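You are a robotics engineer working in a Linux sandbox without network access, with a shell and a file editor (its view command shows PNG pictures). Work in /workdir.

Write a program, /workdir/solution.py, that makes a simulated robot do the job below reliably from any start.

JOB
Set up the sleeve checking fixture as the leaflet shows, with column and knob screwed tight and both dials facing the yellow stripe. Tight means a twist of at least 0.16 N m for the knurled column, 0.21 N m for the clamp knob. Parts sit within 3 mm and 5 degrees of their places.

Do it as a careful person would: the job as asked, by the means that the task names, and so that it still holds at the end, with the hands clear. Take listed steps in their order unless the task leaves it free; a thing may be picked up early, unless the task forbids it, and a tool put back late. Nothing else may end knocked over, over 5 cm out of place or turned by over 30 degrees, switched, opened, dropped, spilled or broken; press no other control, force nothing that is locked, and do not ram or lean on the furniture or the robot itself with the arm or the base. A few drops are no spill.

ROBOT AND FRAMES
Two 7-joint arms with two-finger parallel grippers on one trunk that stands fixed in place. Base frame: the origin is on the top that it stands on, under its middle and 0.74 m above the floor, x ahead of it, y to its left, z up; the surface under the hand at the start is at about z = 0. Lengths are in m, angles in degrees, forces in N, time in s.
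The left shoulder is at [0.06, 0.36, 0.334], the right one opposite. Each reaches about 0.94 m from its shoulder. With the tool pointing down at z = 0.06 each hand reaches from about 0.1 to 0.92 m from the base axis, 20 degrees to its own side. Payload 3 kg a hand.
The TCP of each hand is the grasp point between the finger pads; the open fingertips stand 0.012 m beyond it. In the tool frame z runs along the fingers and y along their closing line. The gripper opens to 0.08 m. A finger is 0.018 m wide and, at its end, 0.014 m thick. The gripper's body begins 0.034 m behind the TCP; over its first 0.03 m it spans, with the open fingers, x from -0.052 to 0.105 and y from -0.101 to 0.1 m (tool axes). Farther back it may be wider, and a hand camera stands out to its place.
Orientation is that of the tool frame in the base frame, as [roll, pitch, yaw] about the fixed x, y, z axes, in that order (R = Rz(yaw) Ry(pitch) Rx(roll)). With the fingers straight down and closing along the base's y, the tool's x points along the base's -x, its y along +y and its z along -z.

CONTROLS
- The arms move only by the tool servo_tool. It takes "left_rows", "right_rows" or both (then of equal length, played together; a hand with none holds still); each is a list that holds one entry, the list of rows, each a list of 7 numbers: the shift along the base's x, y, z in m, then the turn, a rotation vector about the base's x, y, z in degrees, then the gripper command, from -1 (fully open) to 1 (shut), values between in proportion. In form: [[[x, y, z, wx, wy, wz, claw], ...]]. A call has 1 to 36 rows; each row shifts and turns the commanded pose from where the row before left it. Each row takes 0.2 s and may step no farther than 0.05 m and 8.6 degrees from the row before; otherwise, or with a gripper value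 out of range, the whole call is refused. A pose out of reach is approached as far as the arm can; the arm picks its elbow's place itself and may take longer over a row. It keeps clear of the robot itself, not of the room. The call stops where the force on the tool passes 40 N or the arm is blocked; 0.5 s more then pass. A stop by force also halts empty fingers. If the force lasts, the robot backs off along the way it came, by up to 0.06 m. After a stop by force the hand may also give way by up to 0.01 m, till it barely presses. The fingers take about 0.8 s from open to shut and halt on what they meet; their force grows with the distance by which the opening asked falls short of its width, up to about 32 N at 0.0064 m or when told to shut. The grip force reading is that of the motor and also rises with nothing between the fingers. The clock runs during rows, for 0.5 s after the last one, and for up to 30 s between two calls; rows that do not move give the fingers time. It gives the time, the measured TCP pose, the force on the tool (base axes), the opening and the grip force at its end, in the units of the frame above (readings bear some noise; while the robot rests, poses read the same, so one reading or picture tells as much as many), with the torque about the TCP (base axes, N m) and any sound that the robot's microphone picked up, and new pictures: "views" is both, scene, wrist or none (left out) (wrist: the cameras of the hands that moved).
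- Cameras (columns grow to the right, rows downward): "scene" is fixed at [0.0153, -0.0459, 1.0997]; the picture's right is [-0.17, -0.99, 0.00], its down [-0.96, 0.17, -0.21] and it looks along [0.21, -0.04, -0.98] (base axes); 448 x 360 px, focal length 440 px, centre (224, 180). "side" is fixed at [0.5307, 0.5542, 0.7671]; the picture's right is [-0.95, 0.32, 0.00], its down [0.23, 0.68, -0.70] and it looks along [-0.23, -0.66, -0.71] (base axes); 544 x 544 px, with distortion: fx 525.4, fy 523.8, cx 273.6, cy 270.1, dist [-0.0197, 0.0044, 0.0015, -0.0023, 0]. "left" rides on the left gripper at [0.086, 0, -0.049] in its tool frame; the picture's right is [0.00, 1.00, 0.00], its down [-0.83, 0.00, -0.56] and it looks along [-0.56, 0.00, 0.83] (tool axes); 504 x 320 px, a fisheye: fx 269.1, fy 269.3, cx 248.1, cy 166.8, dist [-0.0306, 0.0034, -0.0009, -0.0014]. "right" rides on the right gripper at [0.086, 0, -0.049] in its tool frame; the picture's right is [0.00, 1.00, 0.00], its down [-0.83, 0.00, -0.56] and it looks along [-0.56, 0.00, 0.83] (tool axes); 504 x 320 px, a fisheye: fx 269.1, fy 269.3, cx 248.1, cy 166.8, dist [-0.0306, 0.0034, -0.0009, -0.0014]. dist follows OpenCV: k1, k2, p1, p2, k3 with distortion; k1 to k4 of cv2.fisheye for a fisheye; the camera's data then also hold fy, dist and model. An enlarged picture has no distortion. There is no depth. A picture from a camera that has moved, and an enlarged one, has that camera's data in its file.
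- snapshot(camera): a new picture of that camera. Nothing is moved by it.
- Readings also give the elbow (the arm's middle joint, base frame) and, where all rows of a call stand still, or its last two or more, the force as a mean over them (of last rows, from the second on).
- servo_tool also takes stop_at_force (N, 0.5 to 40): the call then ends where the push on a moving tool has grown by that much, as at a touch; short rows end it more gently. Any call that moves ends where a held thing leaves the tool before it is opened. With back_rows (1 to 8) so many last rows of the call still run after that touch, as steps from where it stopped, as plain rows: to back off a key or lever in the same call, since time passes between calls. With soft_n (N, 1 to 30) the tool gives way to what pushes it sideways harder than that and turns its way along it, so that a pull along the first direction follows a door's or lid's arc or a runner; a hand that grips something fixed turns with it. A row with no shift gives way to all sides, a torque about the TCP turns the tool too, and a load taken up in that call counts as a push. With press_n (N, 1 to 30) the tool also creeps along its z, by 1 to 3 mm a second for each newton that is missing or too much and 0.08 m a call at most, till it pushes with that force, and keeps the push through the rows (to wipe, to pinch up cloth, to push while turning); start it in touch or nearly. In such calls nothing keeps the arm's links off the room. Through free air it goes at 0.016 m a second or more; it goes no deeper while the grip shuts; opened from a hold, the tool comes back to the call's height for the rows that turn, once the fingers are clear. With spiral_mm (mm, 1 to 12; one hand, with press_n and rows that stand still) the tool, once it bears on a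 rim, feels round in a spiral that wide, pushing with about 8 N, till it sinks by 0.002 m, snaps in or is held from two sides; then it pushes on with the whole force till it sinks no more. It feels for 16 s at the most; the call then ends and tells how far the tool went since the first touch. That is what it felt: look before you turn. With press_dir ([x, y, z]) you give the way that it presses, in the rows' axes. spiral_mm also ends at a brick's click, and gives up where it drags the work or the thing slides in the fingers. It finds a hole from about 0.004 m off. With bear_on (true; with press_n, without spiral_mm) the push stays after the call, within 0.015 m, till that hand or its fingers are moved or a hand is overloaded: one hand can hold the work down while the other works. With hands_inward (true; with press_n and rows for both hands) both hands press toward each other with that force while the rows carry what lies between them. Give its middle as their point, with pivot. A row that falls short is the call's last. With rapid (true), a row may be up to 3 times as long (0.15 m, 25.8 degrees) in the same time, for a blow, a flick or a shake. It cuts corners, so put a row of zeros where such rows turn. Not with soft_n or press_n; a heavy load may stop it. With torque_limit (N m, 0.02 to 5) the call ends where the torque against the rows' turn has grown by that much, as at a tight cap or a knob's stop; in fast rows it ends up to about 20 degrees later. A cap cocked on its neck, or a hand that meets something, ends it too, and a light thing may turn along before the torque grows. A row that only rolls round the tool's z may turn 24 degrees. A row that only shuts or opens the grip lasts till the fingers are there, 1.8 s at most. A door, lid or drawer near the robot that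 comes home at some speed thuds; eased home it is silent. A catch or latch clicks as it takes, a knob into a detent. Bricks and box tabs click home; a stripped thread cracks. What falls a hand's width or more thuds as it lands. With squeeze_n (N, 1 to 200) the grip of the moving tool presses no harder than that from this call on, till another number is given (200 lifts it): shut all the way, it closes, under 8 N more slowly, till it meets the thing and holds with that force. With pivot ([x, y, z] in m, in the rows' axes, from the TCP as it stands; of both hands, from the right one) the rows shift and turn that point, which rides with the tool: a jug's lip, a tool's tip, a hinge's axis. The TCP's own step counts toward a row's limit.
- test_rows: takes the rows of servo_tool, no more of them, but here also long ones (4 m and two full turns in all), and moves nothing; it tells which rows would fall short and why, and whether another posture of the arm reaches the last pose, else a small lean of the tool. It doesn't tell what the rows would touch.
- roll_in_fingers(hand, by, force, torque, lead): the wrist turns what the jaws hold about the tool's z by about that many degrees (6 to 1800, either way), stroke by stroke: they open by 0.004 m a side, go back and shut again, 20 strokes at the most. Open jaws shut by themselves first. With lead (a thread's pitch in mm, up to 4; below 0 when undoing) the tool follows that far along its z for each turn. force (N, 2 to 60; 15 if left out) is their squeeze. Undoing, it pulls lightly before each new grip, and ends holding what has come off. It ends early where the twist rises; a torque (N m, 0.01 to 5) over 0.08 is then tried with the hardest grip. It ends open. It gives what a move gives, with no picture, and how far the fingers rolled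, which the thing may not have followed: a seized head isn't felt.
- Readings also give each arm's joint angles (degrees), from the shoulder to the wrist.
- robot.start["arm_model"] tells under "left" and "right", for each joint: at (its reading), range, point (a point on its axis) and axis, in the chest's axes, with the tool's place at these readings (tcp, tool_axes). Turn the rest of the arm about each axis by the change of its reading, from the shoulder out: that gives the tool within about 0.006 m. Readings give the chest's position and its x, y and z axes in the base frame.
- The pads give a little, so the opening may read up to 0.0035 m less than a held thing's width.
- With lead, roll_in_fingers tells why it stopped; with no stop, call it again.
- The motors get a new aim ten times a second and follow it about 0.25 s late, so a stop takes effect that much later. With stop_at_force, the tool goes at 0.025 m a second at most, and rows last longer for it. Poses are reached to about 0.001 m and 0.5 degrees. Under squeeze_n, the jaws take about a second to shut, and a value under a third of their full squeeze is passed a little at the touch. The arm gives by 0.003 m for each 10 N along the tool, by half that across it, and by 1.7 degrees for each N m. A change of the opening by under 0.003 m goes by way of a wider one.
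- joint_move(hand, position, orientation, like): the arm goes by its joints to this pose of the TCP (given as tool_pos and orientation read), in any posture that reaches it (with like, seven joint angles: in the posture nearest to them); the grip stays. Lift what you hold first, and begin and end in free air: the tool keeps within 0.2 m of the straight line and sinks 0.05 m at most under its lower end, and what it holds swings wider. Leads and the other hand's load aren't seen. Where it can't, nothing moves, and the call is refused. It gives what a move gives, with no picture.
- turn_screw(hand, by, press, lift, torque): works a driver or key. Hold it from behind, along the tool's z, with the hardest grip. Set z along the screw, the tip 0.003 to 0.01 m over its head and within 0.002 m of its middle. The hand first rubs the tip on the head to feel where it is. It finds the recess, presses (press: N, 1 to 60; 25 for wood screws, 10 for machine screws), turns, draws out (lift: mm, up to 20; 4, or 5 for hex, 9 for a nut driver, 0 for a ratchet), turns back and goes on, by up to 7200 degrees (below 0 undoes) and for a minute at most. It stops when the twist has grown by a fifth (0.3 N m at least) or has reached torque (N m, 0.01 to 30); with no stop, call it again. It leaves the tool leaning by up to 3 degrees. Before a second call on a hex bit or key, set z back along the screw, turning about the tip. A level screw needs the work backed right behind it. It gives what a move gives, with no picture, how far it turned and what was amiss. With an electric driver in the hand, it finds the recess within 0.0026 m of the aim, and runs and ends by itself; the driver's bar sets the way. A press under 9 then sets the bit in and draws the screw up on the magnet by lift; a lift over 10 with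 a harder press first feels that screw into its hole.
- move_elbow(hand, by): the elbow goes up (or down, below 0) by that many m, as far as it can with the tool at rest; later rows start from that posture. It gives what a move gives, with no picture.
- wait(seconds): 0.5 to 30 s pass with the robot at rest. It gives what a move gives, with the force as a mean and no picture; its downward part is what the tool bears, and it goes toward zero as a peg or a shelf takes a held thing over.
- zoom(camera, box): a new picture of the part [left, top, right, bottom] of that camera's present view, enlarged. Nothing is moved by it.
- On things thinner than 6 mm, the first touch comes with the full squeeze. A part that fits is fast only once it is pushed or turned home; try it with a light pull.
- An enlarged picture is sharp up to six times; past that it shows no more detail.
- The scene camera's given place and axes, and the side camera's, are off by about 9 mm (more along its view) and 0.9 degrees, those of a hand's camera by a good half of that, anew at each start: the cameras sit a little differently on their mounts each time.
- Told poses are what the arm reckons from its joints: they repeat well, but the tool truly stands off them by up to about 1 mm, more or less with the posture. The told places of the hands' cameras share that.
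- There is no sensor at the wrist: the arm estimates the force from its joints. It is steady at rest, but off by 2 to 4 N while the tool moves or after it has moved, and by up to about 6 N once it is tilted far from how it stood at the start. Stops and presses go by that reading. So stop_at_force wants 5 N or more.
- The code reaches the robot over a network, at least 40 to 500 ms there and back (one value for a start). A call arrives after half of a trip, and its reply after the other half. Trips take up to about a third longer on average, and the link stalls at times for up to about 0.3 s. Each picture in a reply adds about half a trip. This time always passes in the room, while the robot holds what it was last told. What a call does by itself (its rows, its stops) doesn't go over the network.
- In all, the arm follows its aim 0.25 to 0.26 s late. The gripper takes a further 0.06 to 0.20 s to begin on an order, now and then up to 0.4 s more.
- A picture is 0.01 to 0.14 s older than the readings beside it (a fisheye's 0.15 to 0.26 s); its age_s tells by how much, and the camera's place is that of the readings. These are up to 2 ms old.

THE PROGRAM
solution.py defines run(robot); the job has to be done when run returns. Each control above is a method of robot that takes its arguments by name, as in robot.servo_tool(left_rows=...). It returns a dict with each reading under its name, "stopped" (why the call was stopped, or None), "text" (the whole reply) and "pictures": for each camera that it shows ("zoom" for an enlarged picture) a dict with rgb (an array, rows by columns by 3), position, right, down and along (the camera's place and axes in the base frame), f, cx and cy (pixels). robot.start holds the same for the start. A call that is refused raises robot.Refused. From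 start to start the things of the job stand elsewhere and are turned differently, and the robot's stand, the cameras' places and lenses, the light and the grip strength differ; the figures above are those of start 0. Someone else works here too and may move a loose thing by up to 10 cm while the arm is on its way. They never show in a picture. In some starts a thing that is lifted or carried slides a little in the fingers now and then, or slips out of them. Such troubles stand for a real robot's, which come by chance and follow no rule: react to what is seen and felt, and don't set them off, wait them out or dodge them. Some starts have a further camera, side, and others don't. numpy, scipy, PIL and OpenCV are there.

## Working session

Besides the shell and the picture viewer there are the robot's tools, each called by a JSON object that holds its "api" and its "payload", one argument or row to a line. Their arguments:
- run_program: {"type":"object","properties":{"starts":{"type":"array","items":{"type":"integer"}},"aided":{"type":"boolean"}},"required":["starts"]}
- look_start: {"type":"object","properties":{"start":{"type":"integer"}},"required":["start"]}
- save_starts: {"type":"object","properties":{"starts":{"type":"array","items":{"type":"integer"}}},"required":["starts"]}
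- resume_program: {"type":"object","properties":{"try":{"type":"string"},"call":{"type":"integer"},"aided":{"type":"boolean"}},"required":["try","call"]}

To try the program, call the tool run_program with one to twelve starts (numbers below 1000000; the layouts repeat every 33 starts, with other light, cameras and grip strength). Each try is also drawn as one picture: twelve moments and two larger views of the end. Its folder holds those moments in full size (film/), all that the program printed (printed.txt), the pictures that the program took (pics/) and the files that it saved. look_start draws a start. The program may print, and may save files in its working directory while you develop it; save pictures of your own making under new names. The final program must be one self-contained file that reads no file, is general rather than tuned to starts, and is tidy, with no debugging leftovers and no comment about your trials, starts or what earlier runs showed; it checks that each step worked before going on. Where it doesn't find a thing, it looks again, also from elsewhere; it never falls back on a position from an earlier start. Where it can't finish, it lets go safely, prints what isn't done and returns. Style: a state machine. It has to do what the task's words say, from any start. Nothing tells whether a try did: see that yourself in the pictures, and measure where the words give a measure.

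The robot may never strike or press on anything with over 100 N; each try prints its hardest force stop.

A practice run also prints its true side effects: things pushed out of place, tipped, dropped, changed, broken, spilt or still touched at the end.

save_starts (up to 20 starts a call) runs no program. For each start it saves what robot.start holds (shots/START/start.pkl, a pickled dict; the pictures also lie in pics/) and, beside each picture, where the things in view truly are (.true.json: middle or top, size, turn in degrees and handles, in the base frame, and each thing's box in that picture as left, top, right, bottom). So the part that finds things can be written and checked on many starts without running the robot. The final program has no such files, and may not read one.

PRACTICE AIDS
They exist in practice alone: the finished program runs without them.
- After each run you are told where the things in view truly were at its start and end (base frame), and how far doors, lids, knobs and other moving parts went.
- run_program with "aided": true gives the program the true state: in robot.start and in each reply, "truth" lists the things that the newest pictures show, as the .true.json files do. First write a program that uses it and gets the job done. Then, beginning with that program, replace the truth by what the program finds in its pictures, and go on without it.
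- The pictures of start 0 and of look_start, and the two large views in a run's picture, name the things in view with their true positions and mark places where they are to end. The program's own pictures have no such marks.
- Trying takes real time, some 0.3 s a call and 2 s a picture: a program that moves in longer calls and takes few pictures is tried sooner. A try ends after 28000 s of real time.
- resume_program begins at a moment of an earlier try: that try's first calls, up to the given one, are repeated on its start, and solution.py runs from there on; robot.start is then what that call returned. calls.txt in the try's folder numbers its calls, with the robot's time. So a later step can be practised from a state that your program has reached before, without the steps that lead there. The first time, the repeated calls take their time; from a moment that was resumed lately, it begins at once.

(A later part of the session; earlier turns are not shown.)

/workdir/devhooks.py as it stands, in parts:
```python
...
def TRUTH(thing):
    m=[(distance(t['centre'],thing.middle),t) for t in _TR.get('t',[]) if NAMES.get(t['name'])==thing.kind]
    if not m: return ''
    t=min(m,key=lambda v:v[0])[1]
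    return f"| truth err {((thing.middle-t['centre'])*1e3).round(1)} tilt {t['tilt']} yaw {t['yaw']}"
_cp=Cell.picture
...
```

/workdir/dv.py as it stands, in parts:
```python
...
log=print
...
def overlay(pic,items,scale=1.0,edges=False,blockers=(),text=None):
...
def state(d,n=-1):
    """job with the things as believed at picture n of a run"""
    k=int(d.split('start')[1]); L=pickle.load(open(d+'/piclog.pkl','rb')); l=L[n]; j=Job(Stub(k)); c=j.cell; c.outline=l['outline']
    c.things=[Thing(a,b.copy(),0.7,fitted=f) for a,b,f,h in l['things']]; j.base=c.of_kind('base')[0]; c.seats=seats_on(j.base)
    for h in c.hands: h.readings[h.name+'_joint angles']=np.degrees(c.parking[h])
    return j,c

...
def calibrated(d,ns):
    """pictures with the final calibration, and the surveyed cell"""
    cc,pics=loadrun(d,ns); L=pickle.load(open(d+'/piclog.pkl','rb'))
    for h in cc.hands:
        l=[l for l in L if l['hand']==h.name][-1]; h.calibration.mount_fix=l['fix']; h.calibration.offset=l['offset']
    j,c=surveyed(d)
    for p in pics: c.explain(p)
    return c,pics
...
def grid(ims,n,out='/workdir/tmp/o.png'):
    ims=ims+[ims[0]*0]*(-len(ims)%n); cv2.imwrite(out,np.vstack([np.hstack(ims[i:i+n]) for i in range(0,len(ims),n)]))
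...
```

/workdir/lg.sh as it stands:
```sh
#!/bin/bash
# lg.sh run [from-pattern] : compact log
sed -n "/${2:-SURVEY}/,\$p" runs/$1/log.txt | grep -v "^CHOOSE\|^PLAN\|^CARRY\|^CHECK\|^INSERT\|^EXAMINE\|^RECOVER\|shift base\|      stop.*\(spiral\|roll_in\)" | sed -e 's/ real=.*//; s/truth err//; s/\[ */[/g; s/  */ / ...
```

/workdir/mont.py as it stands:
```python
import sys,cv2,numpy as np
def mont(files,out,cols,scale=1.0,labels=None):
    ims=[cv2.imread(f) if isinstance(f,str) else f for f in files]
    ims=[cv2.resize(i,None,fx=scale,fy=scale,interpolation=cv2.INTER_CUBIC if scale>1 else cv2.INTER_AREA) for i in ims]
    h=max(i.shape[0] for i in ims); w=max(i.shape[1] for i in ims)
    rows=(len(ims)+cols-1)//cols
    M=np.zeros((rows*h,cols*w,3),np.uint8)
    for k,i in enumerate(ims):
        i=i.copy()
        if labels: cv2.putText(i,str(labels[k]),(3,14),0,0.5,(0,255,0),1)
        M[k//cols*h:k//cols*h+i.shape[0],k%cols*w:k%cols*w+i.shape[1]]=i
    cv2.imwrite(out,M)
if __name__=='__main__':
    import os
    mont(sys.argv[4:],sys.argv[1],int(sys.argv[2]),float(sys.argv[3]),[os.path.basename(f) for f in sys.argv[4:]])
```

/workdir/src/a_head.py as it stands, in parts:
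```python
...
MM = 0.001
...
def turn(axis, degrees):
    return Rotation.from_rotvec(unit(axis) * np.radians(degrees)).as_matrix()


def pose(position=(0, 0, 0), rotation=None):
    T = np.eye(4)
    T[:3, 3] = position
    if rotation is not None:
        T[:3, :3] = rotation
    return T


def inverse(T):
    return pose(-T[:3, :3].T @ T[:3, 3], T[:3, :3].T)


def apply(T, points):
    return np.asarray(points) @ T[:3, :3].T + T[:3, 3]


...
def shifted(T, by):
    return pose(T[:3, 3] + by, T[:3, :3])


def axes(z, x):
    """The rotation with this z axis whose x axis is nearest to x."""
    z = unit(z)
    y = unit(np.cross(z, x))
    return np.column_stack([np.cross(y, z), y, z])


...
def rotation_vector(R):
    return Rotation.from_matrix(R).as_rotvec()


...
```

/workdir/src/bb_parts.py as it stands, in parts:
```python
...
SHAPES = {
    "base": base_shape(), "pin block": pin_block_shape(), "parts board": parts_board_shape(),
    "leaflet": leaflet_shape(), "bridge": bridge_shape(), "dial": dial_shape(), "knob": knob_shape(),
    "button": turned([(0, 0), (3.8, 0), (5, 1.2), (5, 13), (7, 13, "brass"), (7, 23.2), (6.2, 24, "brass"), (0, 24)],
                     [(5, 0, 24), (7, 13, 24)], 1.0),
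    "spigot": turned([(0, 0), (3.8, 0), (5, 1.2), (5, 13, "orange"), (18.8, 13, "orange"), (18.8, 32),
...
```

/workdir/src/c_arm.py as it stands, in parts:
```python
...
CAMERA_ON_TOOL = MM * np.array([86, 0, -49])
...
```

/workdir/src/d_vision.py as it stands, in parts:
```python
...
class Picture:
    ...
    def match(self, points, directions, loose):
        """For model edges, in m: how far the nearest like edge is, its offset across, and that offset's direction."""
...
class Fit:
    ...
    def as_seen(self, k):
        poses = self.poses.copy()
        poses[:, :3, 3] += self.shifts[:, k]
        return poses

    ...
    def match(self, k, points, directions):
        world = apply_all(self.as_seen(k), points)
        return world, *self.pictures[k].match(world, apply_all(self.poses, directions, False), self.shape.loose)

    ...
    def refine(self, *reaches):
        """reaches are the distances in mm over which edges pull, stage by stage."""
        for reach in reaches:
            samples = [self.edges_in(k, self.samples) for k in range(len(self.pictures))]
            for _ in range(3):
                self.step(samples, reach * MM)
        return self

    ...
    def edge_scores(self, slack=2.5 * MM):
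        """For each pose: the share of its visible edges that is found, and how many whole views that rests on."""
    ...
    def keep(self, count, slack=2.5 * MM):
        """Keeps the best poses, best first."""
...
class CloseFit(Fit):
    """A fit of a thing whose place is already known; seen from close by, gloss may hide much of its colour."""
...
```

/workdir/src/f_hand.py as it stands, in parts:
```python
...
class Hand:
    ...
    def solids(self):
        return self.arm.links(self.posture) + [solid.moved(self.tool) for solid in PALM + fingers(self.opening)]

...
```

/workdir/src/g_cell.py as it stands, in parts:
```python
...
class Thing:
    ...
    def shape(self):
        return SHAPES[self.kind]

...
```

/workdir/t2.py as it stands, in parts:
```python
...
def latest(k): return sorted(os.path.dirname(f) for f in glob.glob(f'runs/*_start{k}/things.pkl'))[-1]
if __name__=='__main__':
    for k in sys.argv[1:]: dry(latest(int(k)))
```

```bash
cd /workdir; export PYTHONPATH=.:$PYTHONPATH OMP_NUM_THREADS=1 OPENBLAS_NUM_THREADS=1; cat tmp/hv.py; cat tmp/a7.py | head -50; grep -h "hold bridge" runs/03[45]_start*/log.txt runs/040*/log.txt | cut -c1-150 | awk '{print}' | sed 's/| truth err/|/' | head -90
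```

```text
# hv.py RUN n n n : pictures with the held part as believed after the picture
from dv import *
d='runs/'+sys.argv[1]; ns=[int(a) for a in sys.argv[2:]]; L=pickle.load(open(d+'/piclog.pkl','rb'))
c,pics=calibrated(d,ns); ims=[]
for p in pics:
    l=L[p.n]; held=[t for t in l['things'] if t[3]]; items=[]
    if held:
        tool=shifted(p.tool,p.told[:3,3]+p.calibration.offset-apply(p.tool,CAMERA_ON_TOOL)); items=[(SHAPES[held[0][0]],tool@L[p.n+1]['hold'])]
    im=overlay(p,items,480/p.rgb.shape[0]); cv2.putText(im,str(p.n),(3,15),0,0.5,(0,255,255),1); ims.append(im[:480,:480])
    print(p.n,[(t['centre'],t['tilt'],t['yaw']) for t in l['truth'] if held and NAMES.get(t['name'])==held[0][0]], held and apply(items[0][1],items[0][0].middle).round(4), held and round(angle(items[0][1][:3,2],Z),1))
grid(ims,min(len(ims),4))
# old against new seen_hold on all held pictures
import dv
from dv import *
import sys
s=open('bak/src_0541/k_job.py').read(); exec(s[s.index('def seen_hold('):s.index('def seen_in_seat(')].replace('seen_hold','old_hold'),dv.__dict__)
dv.log=lambda *a:None
d=sys.argv[1]; L=pickle.load(open(d+'/piclog.pkl','rb'))
ns=[i for i,l in enumerate(L) if any(t[3] for t in l['things']) and (len(sys.argv)<3 or any(t[3] and t[0] in sys.argv[2:] for t in l['things']))]
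c,pics=calibrated(d,ns); out=[]; holds={}
for p in pics:
    l=L[p.n]; j,cc=state(d,p.n); h=[h for h in cc.hands if h.name==p.hand][0]; h.readings.update(l['readings']); h.calibration=p.calibration
    h.drift=p.told[:3,3]+h.calibration.offset-apply(h.tool,CAMERA_ON_TOOL)
    k=[i for i,t in enumerate(l['things']) if t[3]][0]; h.held=cc.things[k]; row=[d[5:],p.n,h.held.kind,p.n-1 in ns]
    for name,f in (('old',dv.old_hold),('new',dv.seen_hold)):
        if p.n-1 not in ns: holds[name]=l['hold']
        h.hold=holds[name]; t0=time.time(); r=f(h,p,cc.solids())
        if r is not None: holds[name]=r
        th=Thing(h.held.kind,h.tool@holds[name])
        m=[(distance(t['centre'],th.middle),t) for t in l['truth'] or [] if NAMES.get(t['name'])==th.kind]
        if not m: row=None; break
        t=min(m,key=lambda v:v[0])[1]; a=angle(th.pose[:3,2],Z)
        row+=[(r is not None,min(abs(a-t['tilt']),abs(180-a-t['tilt'])),distance(th.middle,t['centre'])*1e3,time.time()-t0)]
    if row: out.append(row)
pickle.dump(out,open('tmp/a7_'+d[5:]+'.pkl','wb'))
    hold bridge [-1.   0.3 -1.4] [-0.  -0.3 -0.1] 0.74 122 27.8
    hold bridge [ 0.1 -0.  -0.1] [0.  0.1 0. ] 0.66 123 27.8
    hold bridge [-3.4 -0.   2.8] [  0.  -15.7  -0.1] 0.68 160 27.4
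    hold bridge [-2.7  0.1  2.4] [ 0.1  2.4 -0.1] 0.76 161 27.4
    hold bridge [0.2 0.  0.4] [-0.  -0.3 -0.1] 0.74 165 27.7
    hold bridge [-0.1 -0.  -0.1] [-0.   0.1 -0. ] 0.73 166 27.7
    hold bridge [-0.7 -0.   0.1] [-0.  -0.1 -0.1] 0.76 124 27.5
    hold bridge [-0.1 -0.1 -0. ] [-0.   0.1  0. ] 0.75 125 27.5
    hold bridge [-0.5 -0.1 -0. ] [ 0.  -0.5 -0. ] 0.72 135 27.8
    hold bridge [-0.1  0.  -0.1] [ 0.  0. -0.] 0.75 136 27.8
    hold bridge [-4.8  0.  -2.6] [ 0.3 -3.2  0.1] 0.82 116 27.8
    hold bridge [3.2 0.  4.6] [0.1 3.5 0.2] 0.61 117 27.8
    hold bridge [-0.3 -0.5  3.3] [-0.1 -0.3 -0.1] 0.75 141 27.6
    hold bridge [-0.  -0.1  0. ] [-0.   0.1  0. ] 0.75 142 27.6
    hold bridge [ 1.2  0.2 -1.3] [-0.1 -0.   0.3] 0.78 123 27.6
    hold bridge [ 0.1  0.  -0. ] [-0.  -0.2  0. ] 0.78 124 27.6
    hold bridge [-1.  -0.1 -0.1] [ 0.  -0.  -0.2] 0.78 189 27.4
    hold bridge [-0.1 -0.  -0.1] [ 0. -0. -0.] 0.76 190 27.4
    hold bridge [-1.9  0.1  0.6] [-0.  -0.   0.1] 0.74 112 27.7
    hold bridge [ 0.5  0.  -0.3] [-0. -0.  0.] 0.73 113 27.7
    hold bridge [-1.1  0.4  0.6] [ 0.  -0.4  0.1] 0.75 253 27.7
    hold bridge [ 0.  -0.   0.1] [ 0. -0.  0.] 0.7 254 27.7
    hold bridge [-0.1  0.3 -0.2] [ 0. -0. -0.] 0.7 159 27.8
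    hold bridge [ 0.   0.  -0.1] [0. 0. 0.] 0.67 160 27.8
    hold bridge [-0.1 -0.3 -0.6] [-0.1  0.  -0.2] 0.71 123 27.8
    hold bridge [ 0. -0. -0.] [-0. -0.  0.] 0.72 124 27.8
    hold bridge [ 0.  -0.   1.3] [ 0.5 10.  -1. ] 0.84 126 27.6
    hold bridge [-0.  0. -0.] [ 0.1 -0.  -0.1] 0.7 127 27.6
    hold bridge [-14.7  -0.1  12.9] [ -0.1 -19.7   0.2] 0.09 137 27.8
    hold bridge [-43.7   0.   34.2] [ -0.1 -45.1   0.1] 0.79 137 27.8
    hold bridge [-1.4 -0.1  0.3] [ 0.  -1.1 -0. ] 0.78 138 27.8
    hold bridge [ 0.7 -0.2 -0.4] [-0.   0.2 -0.1] 0.73 142 27.8
    hold bridge [-0.1  0.  -0.1] [-0.  -0.2 -0.1] 0.72 143 27.8
    hold bridge [ 0.2 -0.2 -0.3] [-0.  -0.2  0. ] 0.74 150 27.7
    hold bridge [ 0.   0.2 -0. ] [ 0.   0.1 -0.1] 0.76 151 27.7
    hold bridge [-0.   0.7 -1. ] [ 0.1  0.2 -0.3] 0.71 120 27.8
    hold bridge [ 0.1 -0.  -0.1] [ 0.  -0.1 -0.1] 0.73 121 27.8
    hold bridge [-0.7 -0.2  0.8] [-0.  -0.6 -0.1] 0.74 121 27.5
    hold bridge [-0.   0.   0.1] [-0.  0. -0.] 0.76 122 27.5
    hold bridge [-0.2 -0.1 -0.9] [ 0.  -0.2 -0.1] 0.74 121 27.8
    hold bridge [ 0.2 -0.  -0.1] [0. 0. 0.] 0.71 122 27.8
    hold bridge [ 0.1  0.1 -0.3] [ 0.  -0.2  0.1] 0.69 125 27.9
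    hold bridge [-0.7  0.1  0.3] [ 0.   0.2 -0.1] 0.77 129 27.6
    hold bridge [ 0.5 -0.  -0.3] [ 0.   0.1 -0. ] 0.73 130 27.6
    hold bridge [ 0.4  0.4 -1.1] [ 0.  -0.2  0.1] 0.74 128 27.4
    hold bridge [ 0.1 -0.   0. ] [0.  0.1 0. ] 0.75 129 27.4
    hold bridge [0.2 0.1 0.3] [ 0.  -0.5 -0.1] 0.73 135 27.8
    hold bridge [-0.   0.1 -0.1] [-0.  0. -0.] 0.68 136 27.8
    hold bridge [ 0.5  0.3 -0.1] [0.  0.1 0.1] 0.77 127 27.7
    hold bridge [0. 0. 0.] [ 0. -0. -0.] 0.79 128 27.7
    hold bridge [0.4 0.1 0.5] [ 0.   0.4 -0.1] 0.72 113 27.8 tilt 0.5 
    hold bridge [ 0.  -0.  -0.1] [-0. -0. -0.] 0.76 114 27.8 tilt 0.4 
    hold bridge [-0.1  0.4 -1.5] [ 0.   0.1 -0.1] 0.72 126 27.8 tilt 0.1 
    hold bridge [ 0.1  0.  -0.1] [0. 0. 0.] 0.72 127 27.8 tilt 0.3 
    hold bridge [ 0.5  0.6 -0.6] [-0.1 -0.  -0.1] 0.73 133 27.5 tilt 0.2 
    hold bridge [-0.6  0.4  0.4] [ 0.1  0.2 -0. ] 0.67 137 27.8 tilt 0.5 
    hold bridge [-0.1  0.1  0. ] [ 0.1 -0.1  0. ] 0.73 138 27.8 tilt 0.4 
    hold bridge [-0.5 -0.9  2.1] [-0.1  0.1  0. ] 0.73 130 27.8 tilt 0.2 
    hold bridge [0.1 0.1 0. ] [ 0.   0.1 -0.1] 0.69 131 27.8 tilt 0.3 
    hold bridge [13.   0.  -4.8] [-0.  28.9  0.2] 0.31 111 28.1 tilt 28.8 
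    hold bridge [ 0.2  0.  -0.2] [-0.  -0.  -0.4] 0.58 112 28.1 tilt 0.4 
    hold bridge [ 3.6 -0.   2.1] [ 0.1 10.8 -0.1] 0.72 113 28.1 tilt 10.7 
    hold bridge [ 2.3 -0.   4.6] [ 0.1  3.4 -0.1] 0.77 114 28.1 tilt 14.1 
    hold bridge [ 5.4 -0.   5.3] [ 0.1  5.3 -0.2] 0.64 115 28.1 tilt 5.2 
    hold bridge [-5.8  0.  -2. ] [ -0.3 -11.8   0.3] 0.54 116 28.1 tilt 11.8 
    hold bridge [-2.1  0.   1.6] [0. 0. 0.] 0.6 117 28.1 tilt 0.1 
    hold bridge [-0.5 -0.1  8.3] [ -0.  -13.9  -0.1] 0.61 121 28.1 tilt 14.0 
    hold bridge [-0.3 -0.1  0.7] [-0.  -0.2 -0.1] 0.73 122 28.1 tilt 0.4 
    hold bridge [-0.1  0.   0.1] [-0.   0.1  0. ] 0.72 123 28.1 tilt 0.1 
    hold bridge [-0.5 -0.1  0. ] [-0. -0. -0.] 0.75 112 27.6 tilt 0.1 
    hold bridge [ 0.  -0.1  0. ] [-0.   0.1  0. ] 0.74 113 27.6 tilt 0.3 
    hold bridge [-0.4  0.5 -0.7] [-0.2  0.1  0.1] 0.71 111 27.5 tilt 0.4 
    hold bridge [0.1 0.  0.1] [-0.2  0.   0. ] 0.67 112 27.5 tilt 0.2 
    hold bridge [-1.5 -0.   0.8] [-0.  5.  0.] 0.45 112 27.7 tilt 5.6 
    hold bridge [ 0.   0.2 -0.4] [0.  0.  0.1] 0.66 112 27.8 tilt 0.1 
    hold bridge [-0.1  0.1  0.1] [ 0.  -0.2 -0. ] 0.74 113 27.8 tilt 0.3 
    hold bridge [0.2 0.5 2.6] [-0.1 -0.1 -0. ] 0.75 144 27.5 tilt 0.1 
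    hold bridge [0.  0.  0.1] [-0.1  0.   0. ] 0.76 145 27.5 tilt 0.1 
```

```bash
cd /workdir; export PYTHONPATH=.:$PYTHONPATH OMP_NUM_THREADS=1 OPENBLAS_NUM_THREADS=1; grep -l "28.9  0.2" runs/040*/log.txt; ./lg.sh 040_start144 "TAKE bridge" 160 | head -40; cat > tmp/hv2.py <<'E'
# hv2.py RUN:n ... : pictures with the held part as believed after the picture
from dv import *
ims=[]
for a in sys.argv[1:]:
    d,n=a.split(':'); d='runs/'+d; n=int(n); L=pickle.load(open(d+'/piclog.pkl','rb')); c,(p,)=calibrated(d,[n])
    l=L[n]; held=[t for t in l['things'] if t[3]]; items=[]
    if held:
        tool=shifted(p.tool,p.told[:3,3]+p.calibration.offset-apply(p.tool,CAMERA_ON_TOOL)); items=[(SHAPES[held[0][0]],tool@L[min(n+1,len(L)-1)]['hold'])]
    im=overlay(p,items,480/p.rgb.shape[0]); cv2.putText(im,a,(3,15),0,0.5,(0,255,255),1); ims.append(im[:480,:480])
grid(ims,min(len(ims),4))
E
python3 tmp/hv2.py 040_start159:112 040_start144:111 040_start144:112 040_start144:113 040_start144:114 040_start144:115 040_start144:116 040_start144:117
```

```text
runs/040_start148/log.txt
TAKE bridge t=1099
 plan left tilt 0 cost 1.3 open 8.0 to_seat True pad [0. 0. 14.] leave [0.3396 -0.0798 0.094 ]
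 shift bridge [-1.1 -0.2 0.5] 0.83 129
 closed 27.8 [-0.6 0.8 2.2]
 hold bridge [-0.5 -0.9 2.1] [-0.1 0.1 0. ] 0.73 130 27.8 tilt 0.2 
 hold bridge [0.1 0.1 0. ] [0. 0.1 -0.1] 0.69 131 27.8 tilt 0.3 
 shift column [0. 0. 0.] 0.0 131
 down 0.1 drop 0.0 False [-0.2 -1. ] [-0.7 -1.4 4.2]
 beside 0.9 0.7
 seated bridge [-0.2 -0.1 -0.9] 0.4 0.73 [0.96] [132] 
 examine washer 0.61 [0.472 -0.442 0.009] -> [0.4724 -0.4423 0.0085] tilt 28 [133, 134] [133, 134] False 
TAKE washer t=1149
 plan right tilt 0 cost 3.0 open 8.0 to_seat True pad [0. 0. 14.8] leave [0.3399 -0.0038 0.1068]
 shift washer [0.3 -0.4 0. ] 0.59 135
 closed 24.7 [-0.7 -2.7 0.6]
 hold washer [-0.7 -1. 0.1] [-0. -0.2 -0. ] 0.62 136 24.7 tilt 0.3 
 hold washer [-0.1 -0.1 -0. ] [-0. -0.2 0. ] 0.68 137 24.7 tilt 0.3 
 shift column [0.3 0.4 -0. ] 0.41 137
 down -0.7 drop 0.0 False [-0.2 0.4] [-0.9 -2.3 1.4]
 beside 0.8 0.2
 seated washer [0. 0.1 -0.5] 0.1 0.65 [0.9] [138] 
 examine knob 0.77 [0.328 -0.369 0.018] -> [0.3285 -0.3694 0.0173] tilt 0 [139, 140] [139, 140] False 
TAKE knob t=1206
 plan left tilt 0 cost 2.2 open 8.0 to_seat True pad [0. 0. 14.5] leave [0.3399 -0.0038 0.1145]
 shift knob [0.7 1.2 0.8] 0.69 141
 closed 32.0 [1.3 -0.2 0.7]
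 hold knob [-1.6 -0.6 -0.3] [-0. 0.1 -0. ] 0.66 142 32.0 tilt 0.1 
 hold knob [0.1 -0.1 0.1] [-0. 0.1 -0. ] 0.68 143 32.0 tilt 0.4 
 shift column [-0.4 -0.6 0.2] 0.37 143
 down 9.6 drop 0.0 True [-0.7 0.6] [1.4 0.2 0.8]
 spiral 9.5 [-0.7 0.6]
 hold knob [-1.2 -0. -0.1] [-0. 0.3 0. ] 0.63 144 32.0 tilt 0.5 
 beside 2.2 0.5
SCREW knob t=1246
 roll 5.7 0.4 None 720.0
 seated knob [-0.4 0.1 7.4] 1.0 0.69 [1.] [145] 
 roll 5.1 0.6 None 720.0
 seated knob [-0.4 0.1 4.2] 1.0 0.69 [1.] [146] 
 roll 0.8 0.4 None 720.0
 seated knob [-0.4 0.1 1.3] 1.0 0.69 [1.] [147] 
```

View /workdir/tmp/o.png

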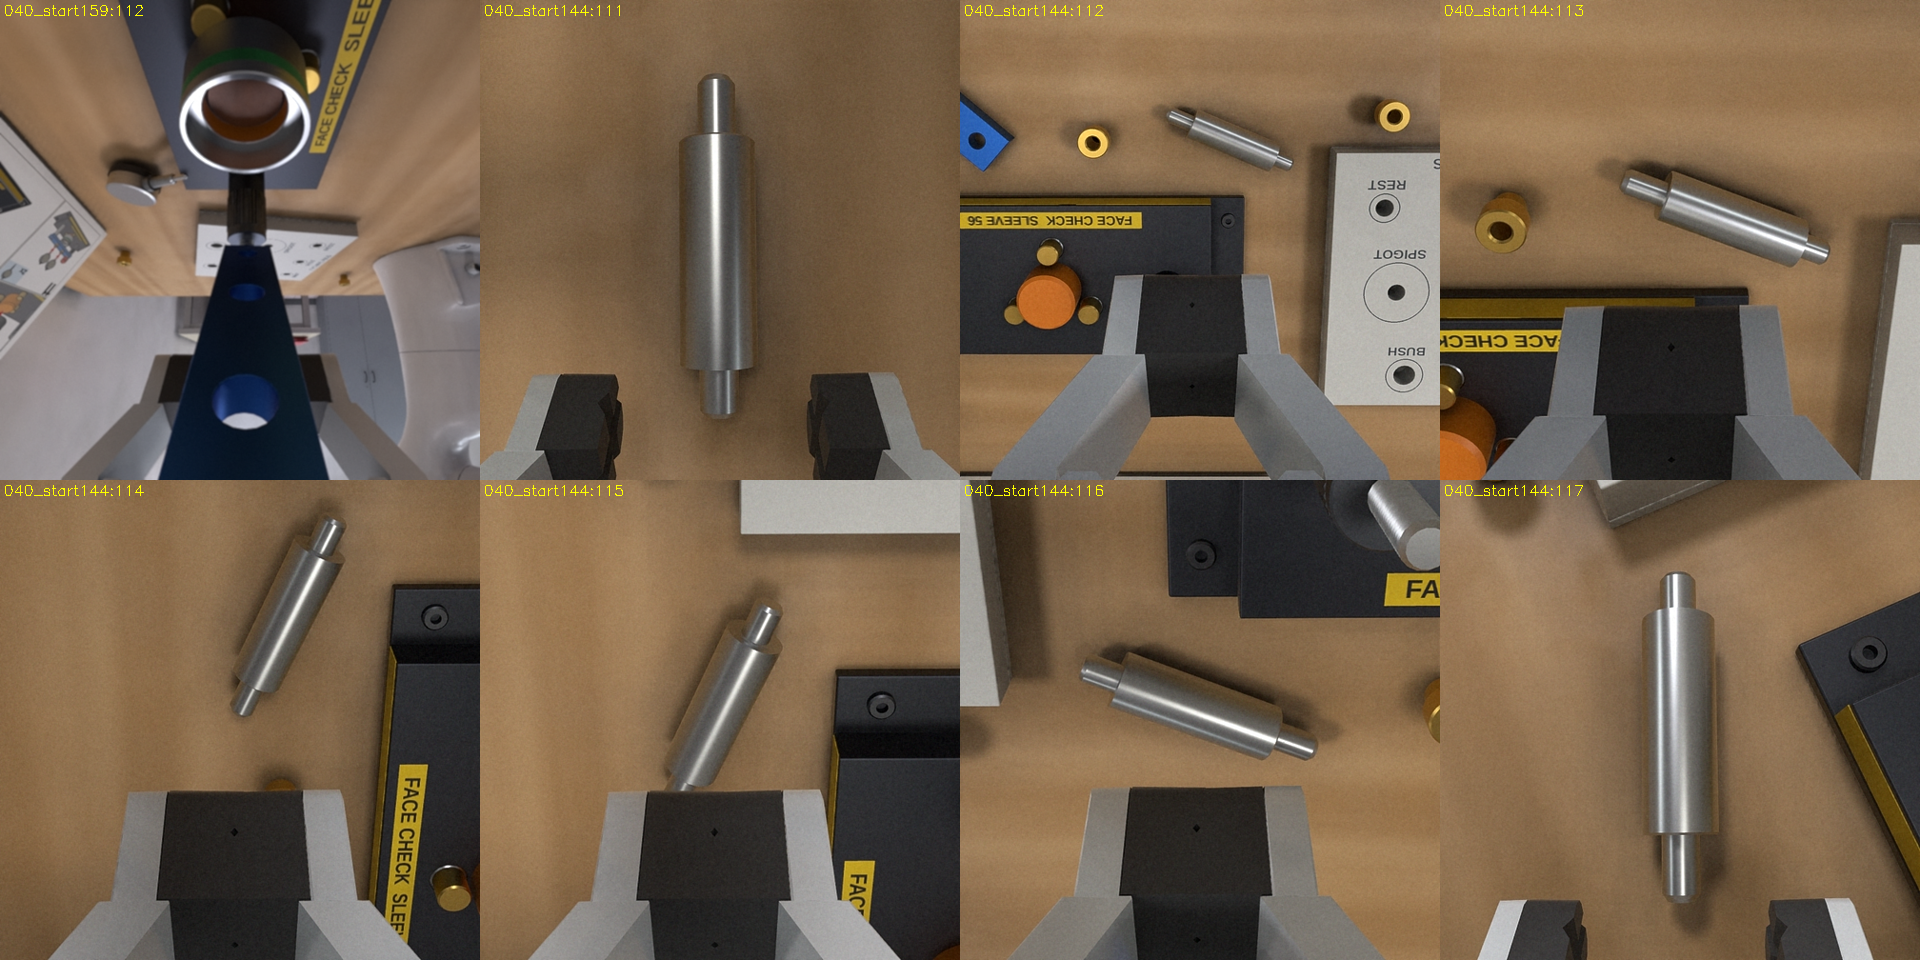

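```bash
cd /workdir; export PYTHONPATH=.:$PYTHONPATH OMP_NUM_THREADS=1 OPENBLAS_NUM_THREADS=1; ./lg.sh 040_start148 "TAKE bridge" 200 | head -44; python3 tmp/hv2.py 040_start159:112 040_start148:111 040_start148:112 040_start148:113 040_start148:115 040_start148:116 >/dev/null; python3 - <<'E'
import cv2,numpy as np
im=cv2.imread('/workdir/tmp/o.png'); t=[im[r*480:(r+1)*480,c*480:(c+1)*480] for r in range(2) for c in range(4)][:6]
cv2.imwrite('/workdir/tmp/o.png',np.vstack([np.hstack(t[:3]),np.hstack(t[3:])]))
E
```

```text
TAKE bridge t=1090
 plan right tilt 0 cost 1.9 open 8.0 to_seat True pad [0. 0. 14.] leave [0.3396 0.171 0.094 ]
 shift bridge [0.4 0. -0.2] 0.32 110
 closed 28.1 [1.7 1.6 1.3]
 hold bridge [13. 0. -4.8] [-0. 28.9 0.2] 0.31 111 28.1 tilt 28.8 
 hold bridge [0.2 0. -0.2] [-0. -0. -0.4] 0.58 112 28.1 tilt 0.4 
 hold bridge [3.6 -0. 2.1] [0.1 10.8 -0.1] 0.72 113 28.1 tilt 10.7 
 shift column [-0.2 0.1 0.1] 0.48 113
 hold bridge [2.3 -0. 4.6] [0.1 3.4 -0.1] 0.77 114 28.1 tilt 14.1 
 hold bridge [5.4 -0. 5.3] [0.1 5.3 -0.2] 0.64 115 28.1 tilt 5.2 
 hold bridge [-5.8 0. -2. ] [-0.3 -11.8 0.3] 0.54 116 28.1 tilt 11.8 
 shift column [0. 0. 0.] 0.0 116
 !! CARRY the right arm does not reach there
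 hold bridge [-2.1 0. 1.6] [0. 0. 0.] 0.6 117 28.1 tilt 0.1 
SET_DOWN bridge t=1152
 examine bridge 0.81 [0.16 0.1 0.004] -> [0.1167 0.1797 0.0055] tilt 0 [118, 119] [118, 119] False 
TAKE bridge t=1180
 plan right tilt 0 cost 8.5 open 8.0 to_seat True pad [36. -0. 14.] leave [0.3396 0.207 0.094 ]
 shift bridge [0.2 -0.1 -0. ] 0.8 120
 closed 27.7 [1.4 2.1 2.4]
 hold bridge [-0.5 -0.1 8.3] [-0. -13.9 -0.1] 0.61 121 28.1 tilt 14.0 
 hold bridge [-0.3 -0.1 0.7] [-0. -0.2 -0.1] 0.73 122 28.1 tilt 0.4 
 hold bridge [-0.1 0. 0.1] [-0. 0.1 0. ] 0.72 123 28.1 tilt 0.1 
 shift column [0. 0. 0.] 0.0 123
 down 0.1 drop 0.0 False [0.6 0.3] [-1. -0.4 4.4]
 beside 0.8 0.2
 seated bridge [0.5 0.1 -0. ] 0.4 0.77 [0.95] [124] 
 examine washer 0.67 [0.084 -0.081 0.004] -> [0.0837 -0.0811 0.0037] tilt 0 [125, 126] [125, 126] False 
TAKE washer t=1250
 plan left tilt -30 cost 11.7 open 8.0 to_seat True pad [7.4 0. 14.9] leave [0.3406 0.2467 0.1086]
 shift washer [-0.2 -0.2 0.6] 0.79 127
 closed 25.0 [-1.2 0.9 0.6]
 hold washer [-1.7 -0.2 -0.3] [-0. -0.1 0. ] 0.68 128 25.0 tilt 0.1 
 hold washer [-0.2 0.1 0. ] [-0. -0.1 0. ] 0.69 129 25.0 tilt 0.2 
 shift column [-0.2 -0.1 0.1] 0.31 129
 down 1.8 drop 1.5 False [-0. 0.] [-1.8 0.3 2.2]
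 beside 0.2 0.1
 seated washer [0.1 0.2 -0.3] 0.2 0.69 [0.91] [130] 
 examine knob 0.82 [0.583 -0.18 0.01 ] -> [0.5827 -0.1801 0.009 ] tilt 0 [131, 132] [131, 132] False 
TAKE knob t=1317
 plan right tilt 0 cost 1.0 open 8.0 to_seat True pad [0. 0. 14.5] leave [0.3396 0.247 0.1145]
 shift knob [0.7 0.5 0.6] 0.7 133
 closed 32.0 [2.7 0.8 0.8]
 hold knob [-0.6 -0.1 0.1] [0. 0.1 -0. ] 0.6 134 32.0 tilt 0.2 
```

View /workdir/tmp/o.png

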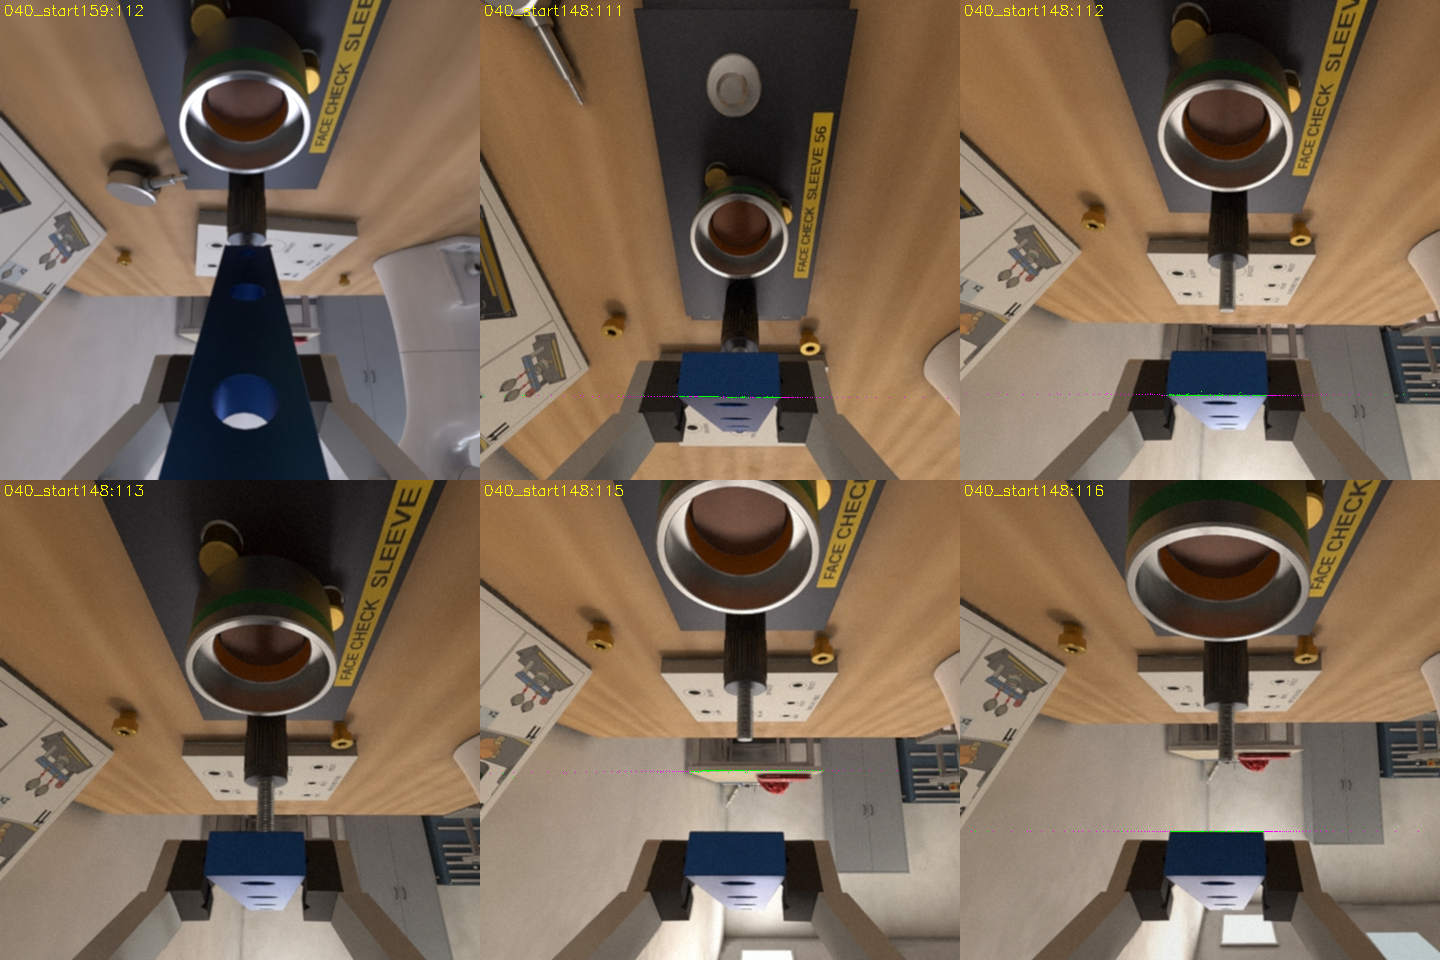

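```bash
cd /workdir; export PYTHONPATH=.:$PYTHONPATH OMP_NUM_THREADS=1 OPENBLAS_NUM_THREADS=1; cat > tmp/h1.py <<'E'
from dv import *
import dv
def held_at(d,n):
    L=pickle.load(open(d+'/piclog.pkl','rb')); c,(p,)=calibrated(d,[n]); l=L[n]; j,cc=state(d,n); h=[h for h in cc.hands if h.name==p.hand][0]; h.readings.update(l['readings']); h.calibration=p.calibration
    h.drift=p.told[:3,3]+h.calibration.offset-apply(h.tool,CAMERA_ON_TOOL)
    k=[i for i,t in enumerate(l['things']) if t[3]][0]; h.held=cc.things[k]; h.hold=l['hold']; return h,p,cc
if __name__=='__main__':
    h,p,cc=held_at('runs/040_start159',112)
    print('eye in part',(apply(inverse(h.tool@h.hold),p.eye)*1e3).round(1),'tcp in part',(inverse(h.hold)[:3,3]*1e3).round(1), p.rgb.shape)
    tool=h.tool; frame=axes(tool[:3,1],tool[:3,0])
    for deg in range(-40,41,4):
        guesses=[tool@pose((x*MM,0,z*MM),turn(Y,deg))@h.hold for x in range(-12,13,4) for z in range(-6,10,3)]
        fit=CloseFit(h.held.shape,guesses,[p],cc.solids(),(3,3,0.3,1,1.5,15),frame,80).refine(2.5,1.2).keep(4)
        fit.samples=400; fit.refine(0.8,0.4).keep(1); hold=inverse(tool)@fit.as_seen(0)[0]
        print(deg,round(fit.score[0],2),fit.edge_scores()[1].round(2),np.degrees(rotation_vector(hold[:3,:3]@h.hold[:3,:3].T)).round(1),(inverse(hold)[:3,3]*1e3).round(1),(apply(inverse(tool@hold),p.eye)*1e3).round(1))
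E
python3 tmp/h1.py; python3 - <<'E'
import re,glob,collections,numpy as np
R=collections.defaultdict(list)
for f in glob.glob('runs/03[45]_start*/log.txt')+glob.glob('runs/040*/log.txt'):
    if '136' in f or '153' in f: continue
    ex={}; lines=open(f).read().split('\n')
    for i,l in enumerate(lines):
        m=re.match(r'\s+examine (\w+) ([\d.]+)',l)
        if m: ex[m[1]]=float(m[2])
        m=re.match(r'\s+shift (\w+) \[.*\] ([\d.]+)',l)
        if m and lines[i-1].startswith('    plan'):
            R[m[1]].append((float(m[2]),ex[m[1]],lines[i+1].startswith('    closed') and not lines[i+2].startswith('    missed'),f[5:17]))
for k,v in R.items():
    print(k,len(v),[(round(s/e,2),s,ok,f[4:]) for s,e,ok,f in sorted(v,key=lambda x:x[0]/x[1]) if s>0.2][:6])
E
```

```text
eye in part [ -1.7 -96.7   9.5] tcp in part [-0.  -0.5 21.2] (504, 504, 3)
-40 0.13 [0.94] [  0.  -34.5   0.1] [-0.1  4.9 29.8] [ -1.7 -81.   74.6]
-36 0.15 [0.94] [  0.1 -35.5   0.4] [ 0.1  3.5 31.2] [ -1.1 -81.6  77.6]
-32 0.17 [0.88] [  0.1 -26.8   0.3] [ 0.  11.  24.1] [ -1.2 -80.1  57.1]
-28 0.17 [0.93] [  0.1 -26.1   0.3] [-0.1  2.5 25.2] [ -1.3 -89.   57. ]
-24 0.16 [0.94] [  0.2 -25.3   0.6] [-0.2  2.  27.5] [ -1.1 -89.9  57.9]
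-20 0.19 [0.99] [  0.1 -17.8   0.3] [ -0.1 -13.6  17.6] [  -1.5 -108.7   35.8]
-16 0.22 [1.] [  0.1 -16.5   0.2] [-0.3 -9.2 16.7] [  -1.7 -104.7   32.7]
-12 0.17 [1.] [ -0.3 -14.8  -0.9] [  0.3 -14.7  18.4] [  -3.  -110.6   31.7]
-8 0.11 [0.97] [-0.1 -9.5 -0.2] [-0.1 -9.9  9.3] [  -2.2 -106.7   13.6]
-4 0.39 [0.87] [-0.  -4.7  0.3] [  0.1 -12.1  15. ] [  -1.2 -108.9   11.1]
0 0.58 [0.32] [-0.1 -0.3  0.1] [ -0.  -10.2  14.3] [  -1.6 -106.4    3.1]
4 0.55 [0.5] [-0.1  3.6 -0.1] [ -0.1 -16.   20.5] [  -2.1 -111.2    2.8]
8 0.49 [0.15] [-0.   8.1  0. ] [-0.  -4.7 25.5] [ -1.7 -98.2   0.4]
12 0.47 [0.15] [-0.  10.6  0.1] [-0.  -6.4 29.3] [ -1.6 -98.8   0.1]
16 0.17 [0.89] [-0.1 14.6 -0. ] [-0.1  0.1 34.4] [ -1.9 -90.1  -1.1]
20 0.15 [0.85] [-0.1 15.5 -0. ] [-0.1  3.8 33.1] [ -1.9 -85.7  -3.9]
24 0.32 [0.78] [-0.8 30.2 -1.3] [ -0.3 -11.3  23.1] [ -4.5 -88.5 -35.3]
28 0.53 [0.73] [ 0.1 37.1  0.2] [ 0.4 -8.3 19. ] [ -1.  -78.  -48.3]
32 0.56 [0.73] [ 0.1 38.   0.3] [  0.4 -10.4  18.3] [ -0.9 -78.9 -50.2]
36 0.59 [0.73] [ 0.1 38.4  0.3] [ 0.4 -9.7 18.5] [ -0.9 -77.8 -50.4]
40 0.58 [0.73] [ 0.  38.5  0.3] [  0.4 -10.2  18.1] [ -0.9 -78.1 -50.9]
button 135 [(0.77, 0.59, True, 'start86/'), (0.81, 0.67, True, 'start92/'), (0.84, 0.38, True, 'start9/l'), (0.85, 0.69, True, 'start86/'), (0.86, 0.71, True, 'start90/'), (0.87, 0.71, True, 'start132')]
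spigot 41 [(0.77, 0.64, True, 'start79/'), (0.82, 0.7, True, 'start97/'), (0.84, 0.72, True, 'start35/'), (0.85, 0.73, True, 'start36/'), (0.85, 0.73, True, 'start90/'), (0.85, 0.73, True, 'start86/')]
column 43 [(0.71, 0.47, True, 'start96/'), (0.75, 0.5, True, 'start17/'), (0.78, 0.45, True, 'start89/'), (0.8, 0.59, True, 'start9/l'), (0.8, 0.6, True, 'start159'), (0.81, 0.58, True, 'start97/')]
pillar 36 [(0.71, 0.41, True, 'start144'), (0.76, 0.53, True, 'start144'), (0.78, 0.56, True, 'start41/'), (0.81, 0.57, True, 'start90/'), (0.82, 0.61, True, 'start161'), (0.83, 0.58, True, 'start36/')]
sleeve 36 [(0.71, 0.45, True, 'start84/'), (0.73, 0.48, True, 'start35/'), (0.75, 0.5, True, 'start132'), (0.79, 0.45, True, 'start89/'), (0.81, 0.54, True, 'start97/'), (0.82, 0.54, True, 'start36/')]
bridge 36 [(0.44, 0.32, True, 'start148'), (0.69, 0.53, True, 'start84/'), (0.88, 0.72, True, 'start14/'), (0.91, 0.8, True, 'start77/'), (0.92, 0.83, True, 'start96/'), (0.93, 0.81, True, 'start92/')]
washer 35 [(0.45, 0.31, True, 'start132'), (0.69, 0.48, True, 'start28/'), (0.7, 0.48, True, 'start98/'), (0.88, 0.61, True, 'start38/'), (0.9, 0.64, True, 'start90/'), (0.91, 0.71, True, 'start81/')]
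knob 43 [(0.56, 0.37, True, 'start41/'), (0.77, 0.48, True, 'start36/'), (0.78, 0.46, True, 'start97/'), (0.8, 0.52, True, 'start96/'), (0.81, 0.48, True, 'start90/'), (0.82, 0.5, True, 'start14/')]
bush 74 [(0.71, 0.44, True, 'start138'), (0.85, 0.53, True, 'start28/'), (0.86, 0.55, True, 'start17/'), (0.9, 0.69, True, 'start84/'), (0.9, 0.7, True, 'start77/'), (0.9, 0.71, True, 'start17/')]
dial 100 [(0.66, 0.39, True, 'start84/'), (0.68, 0.42, True, 'start35/'), (0.71, 0.5, True, 'start90/'), (0.75, 0.49, True, 'start98/'), (0.76, 0.52, True, 'start36/'), (0.77, 0.49, True, 'start161')]
```

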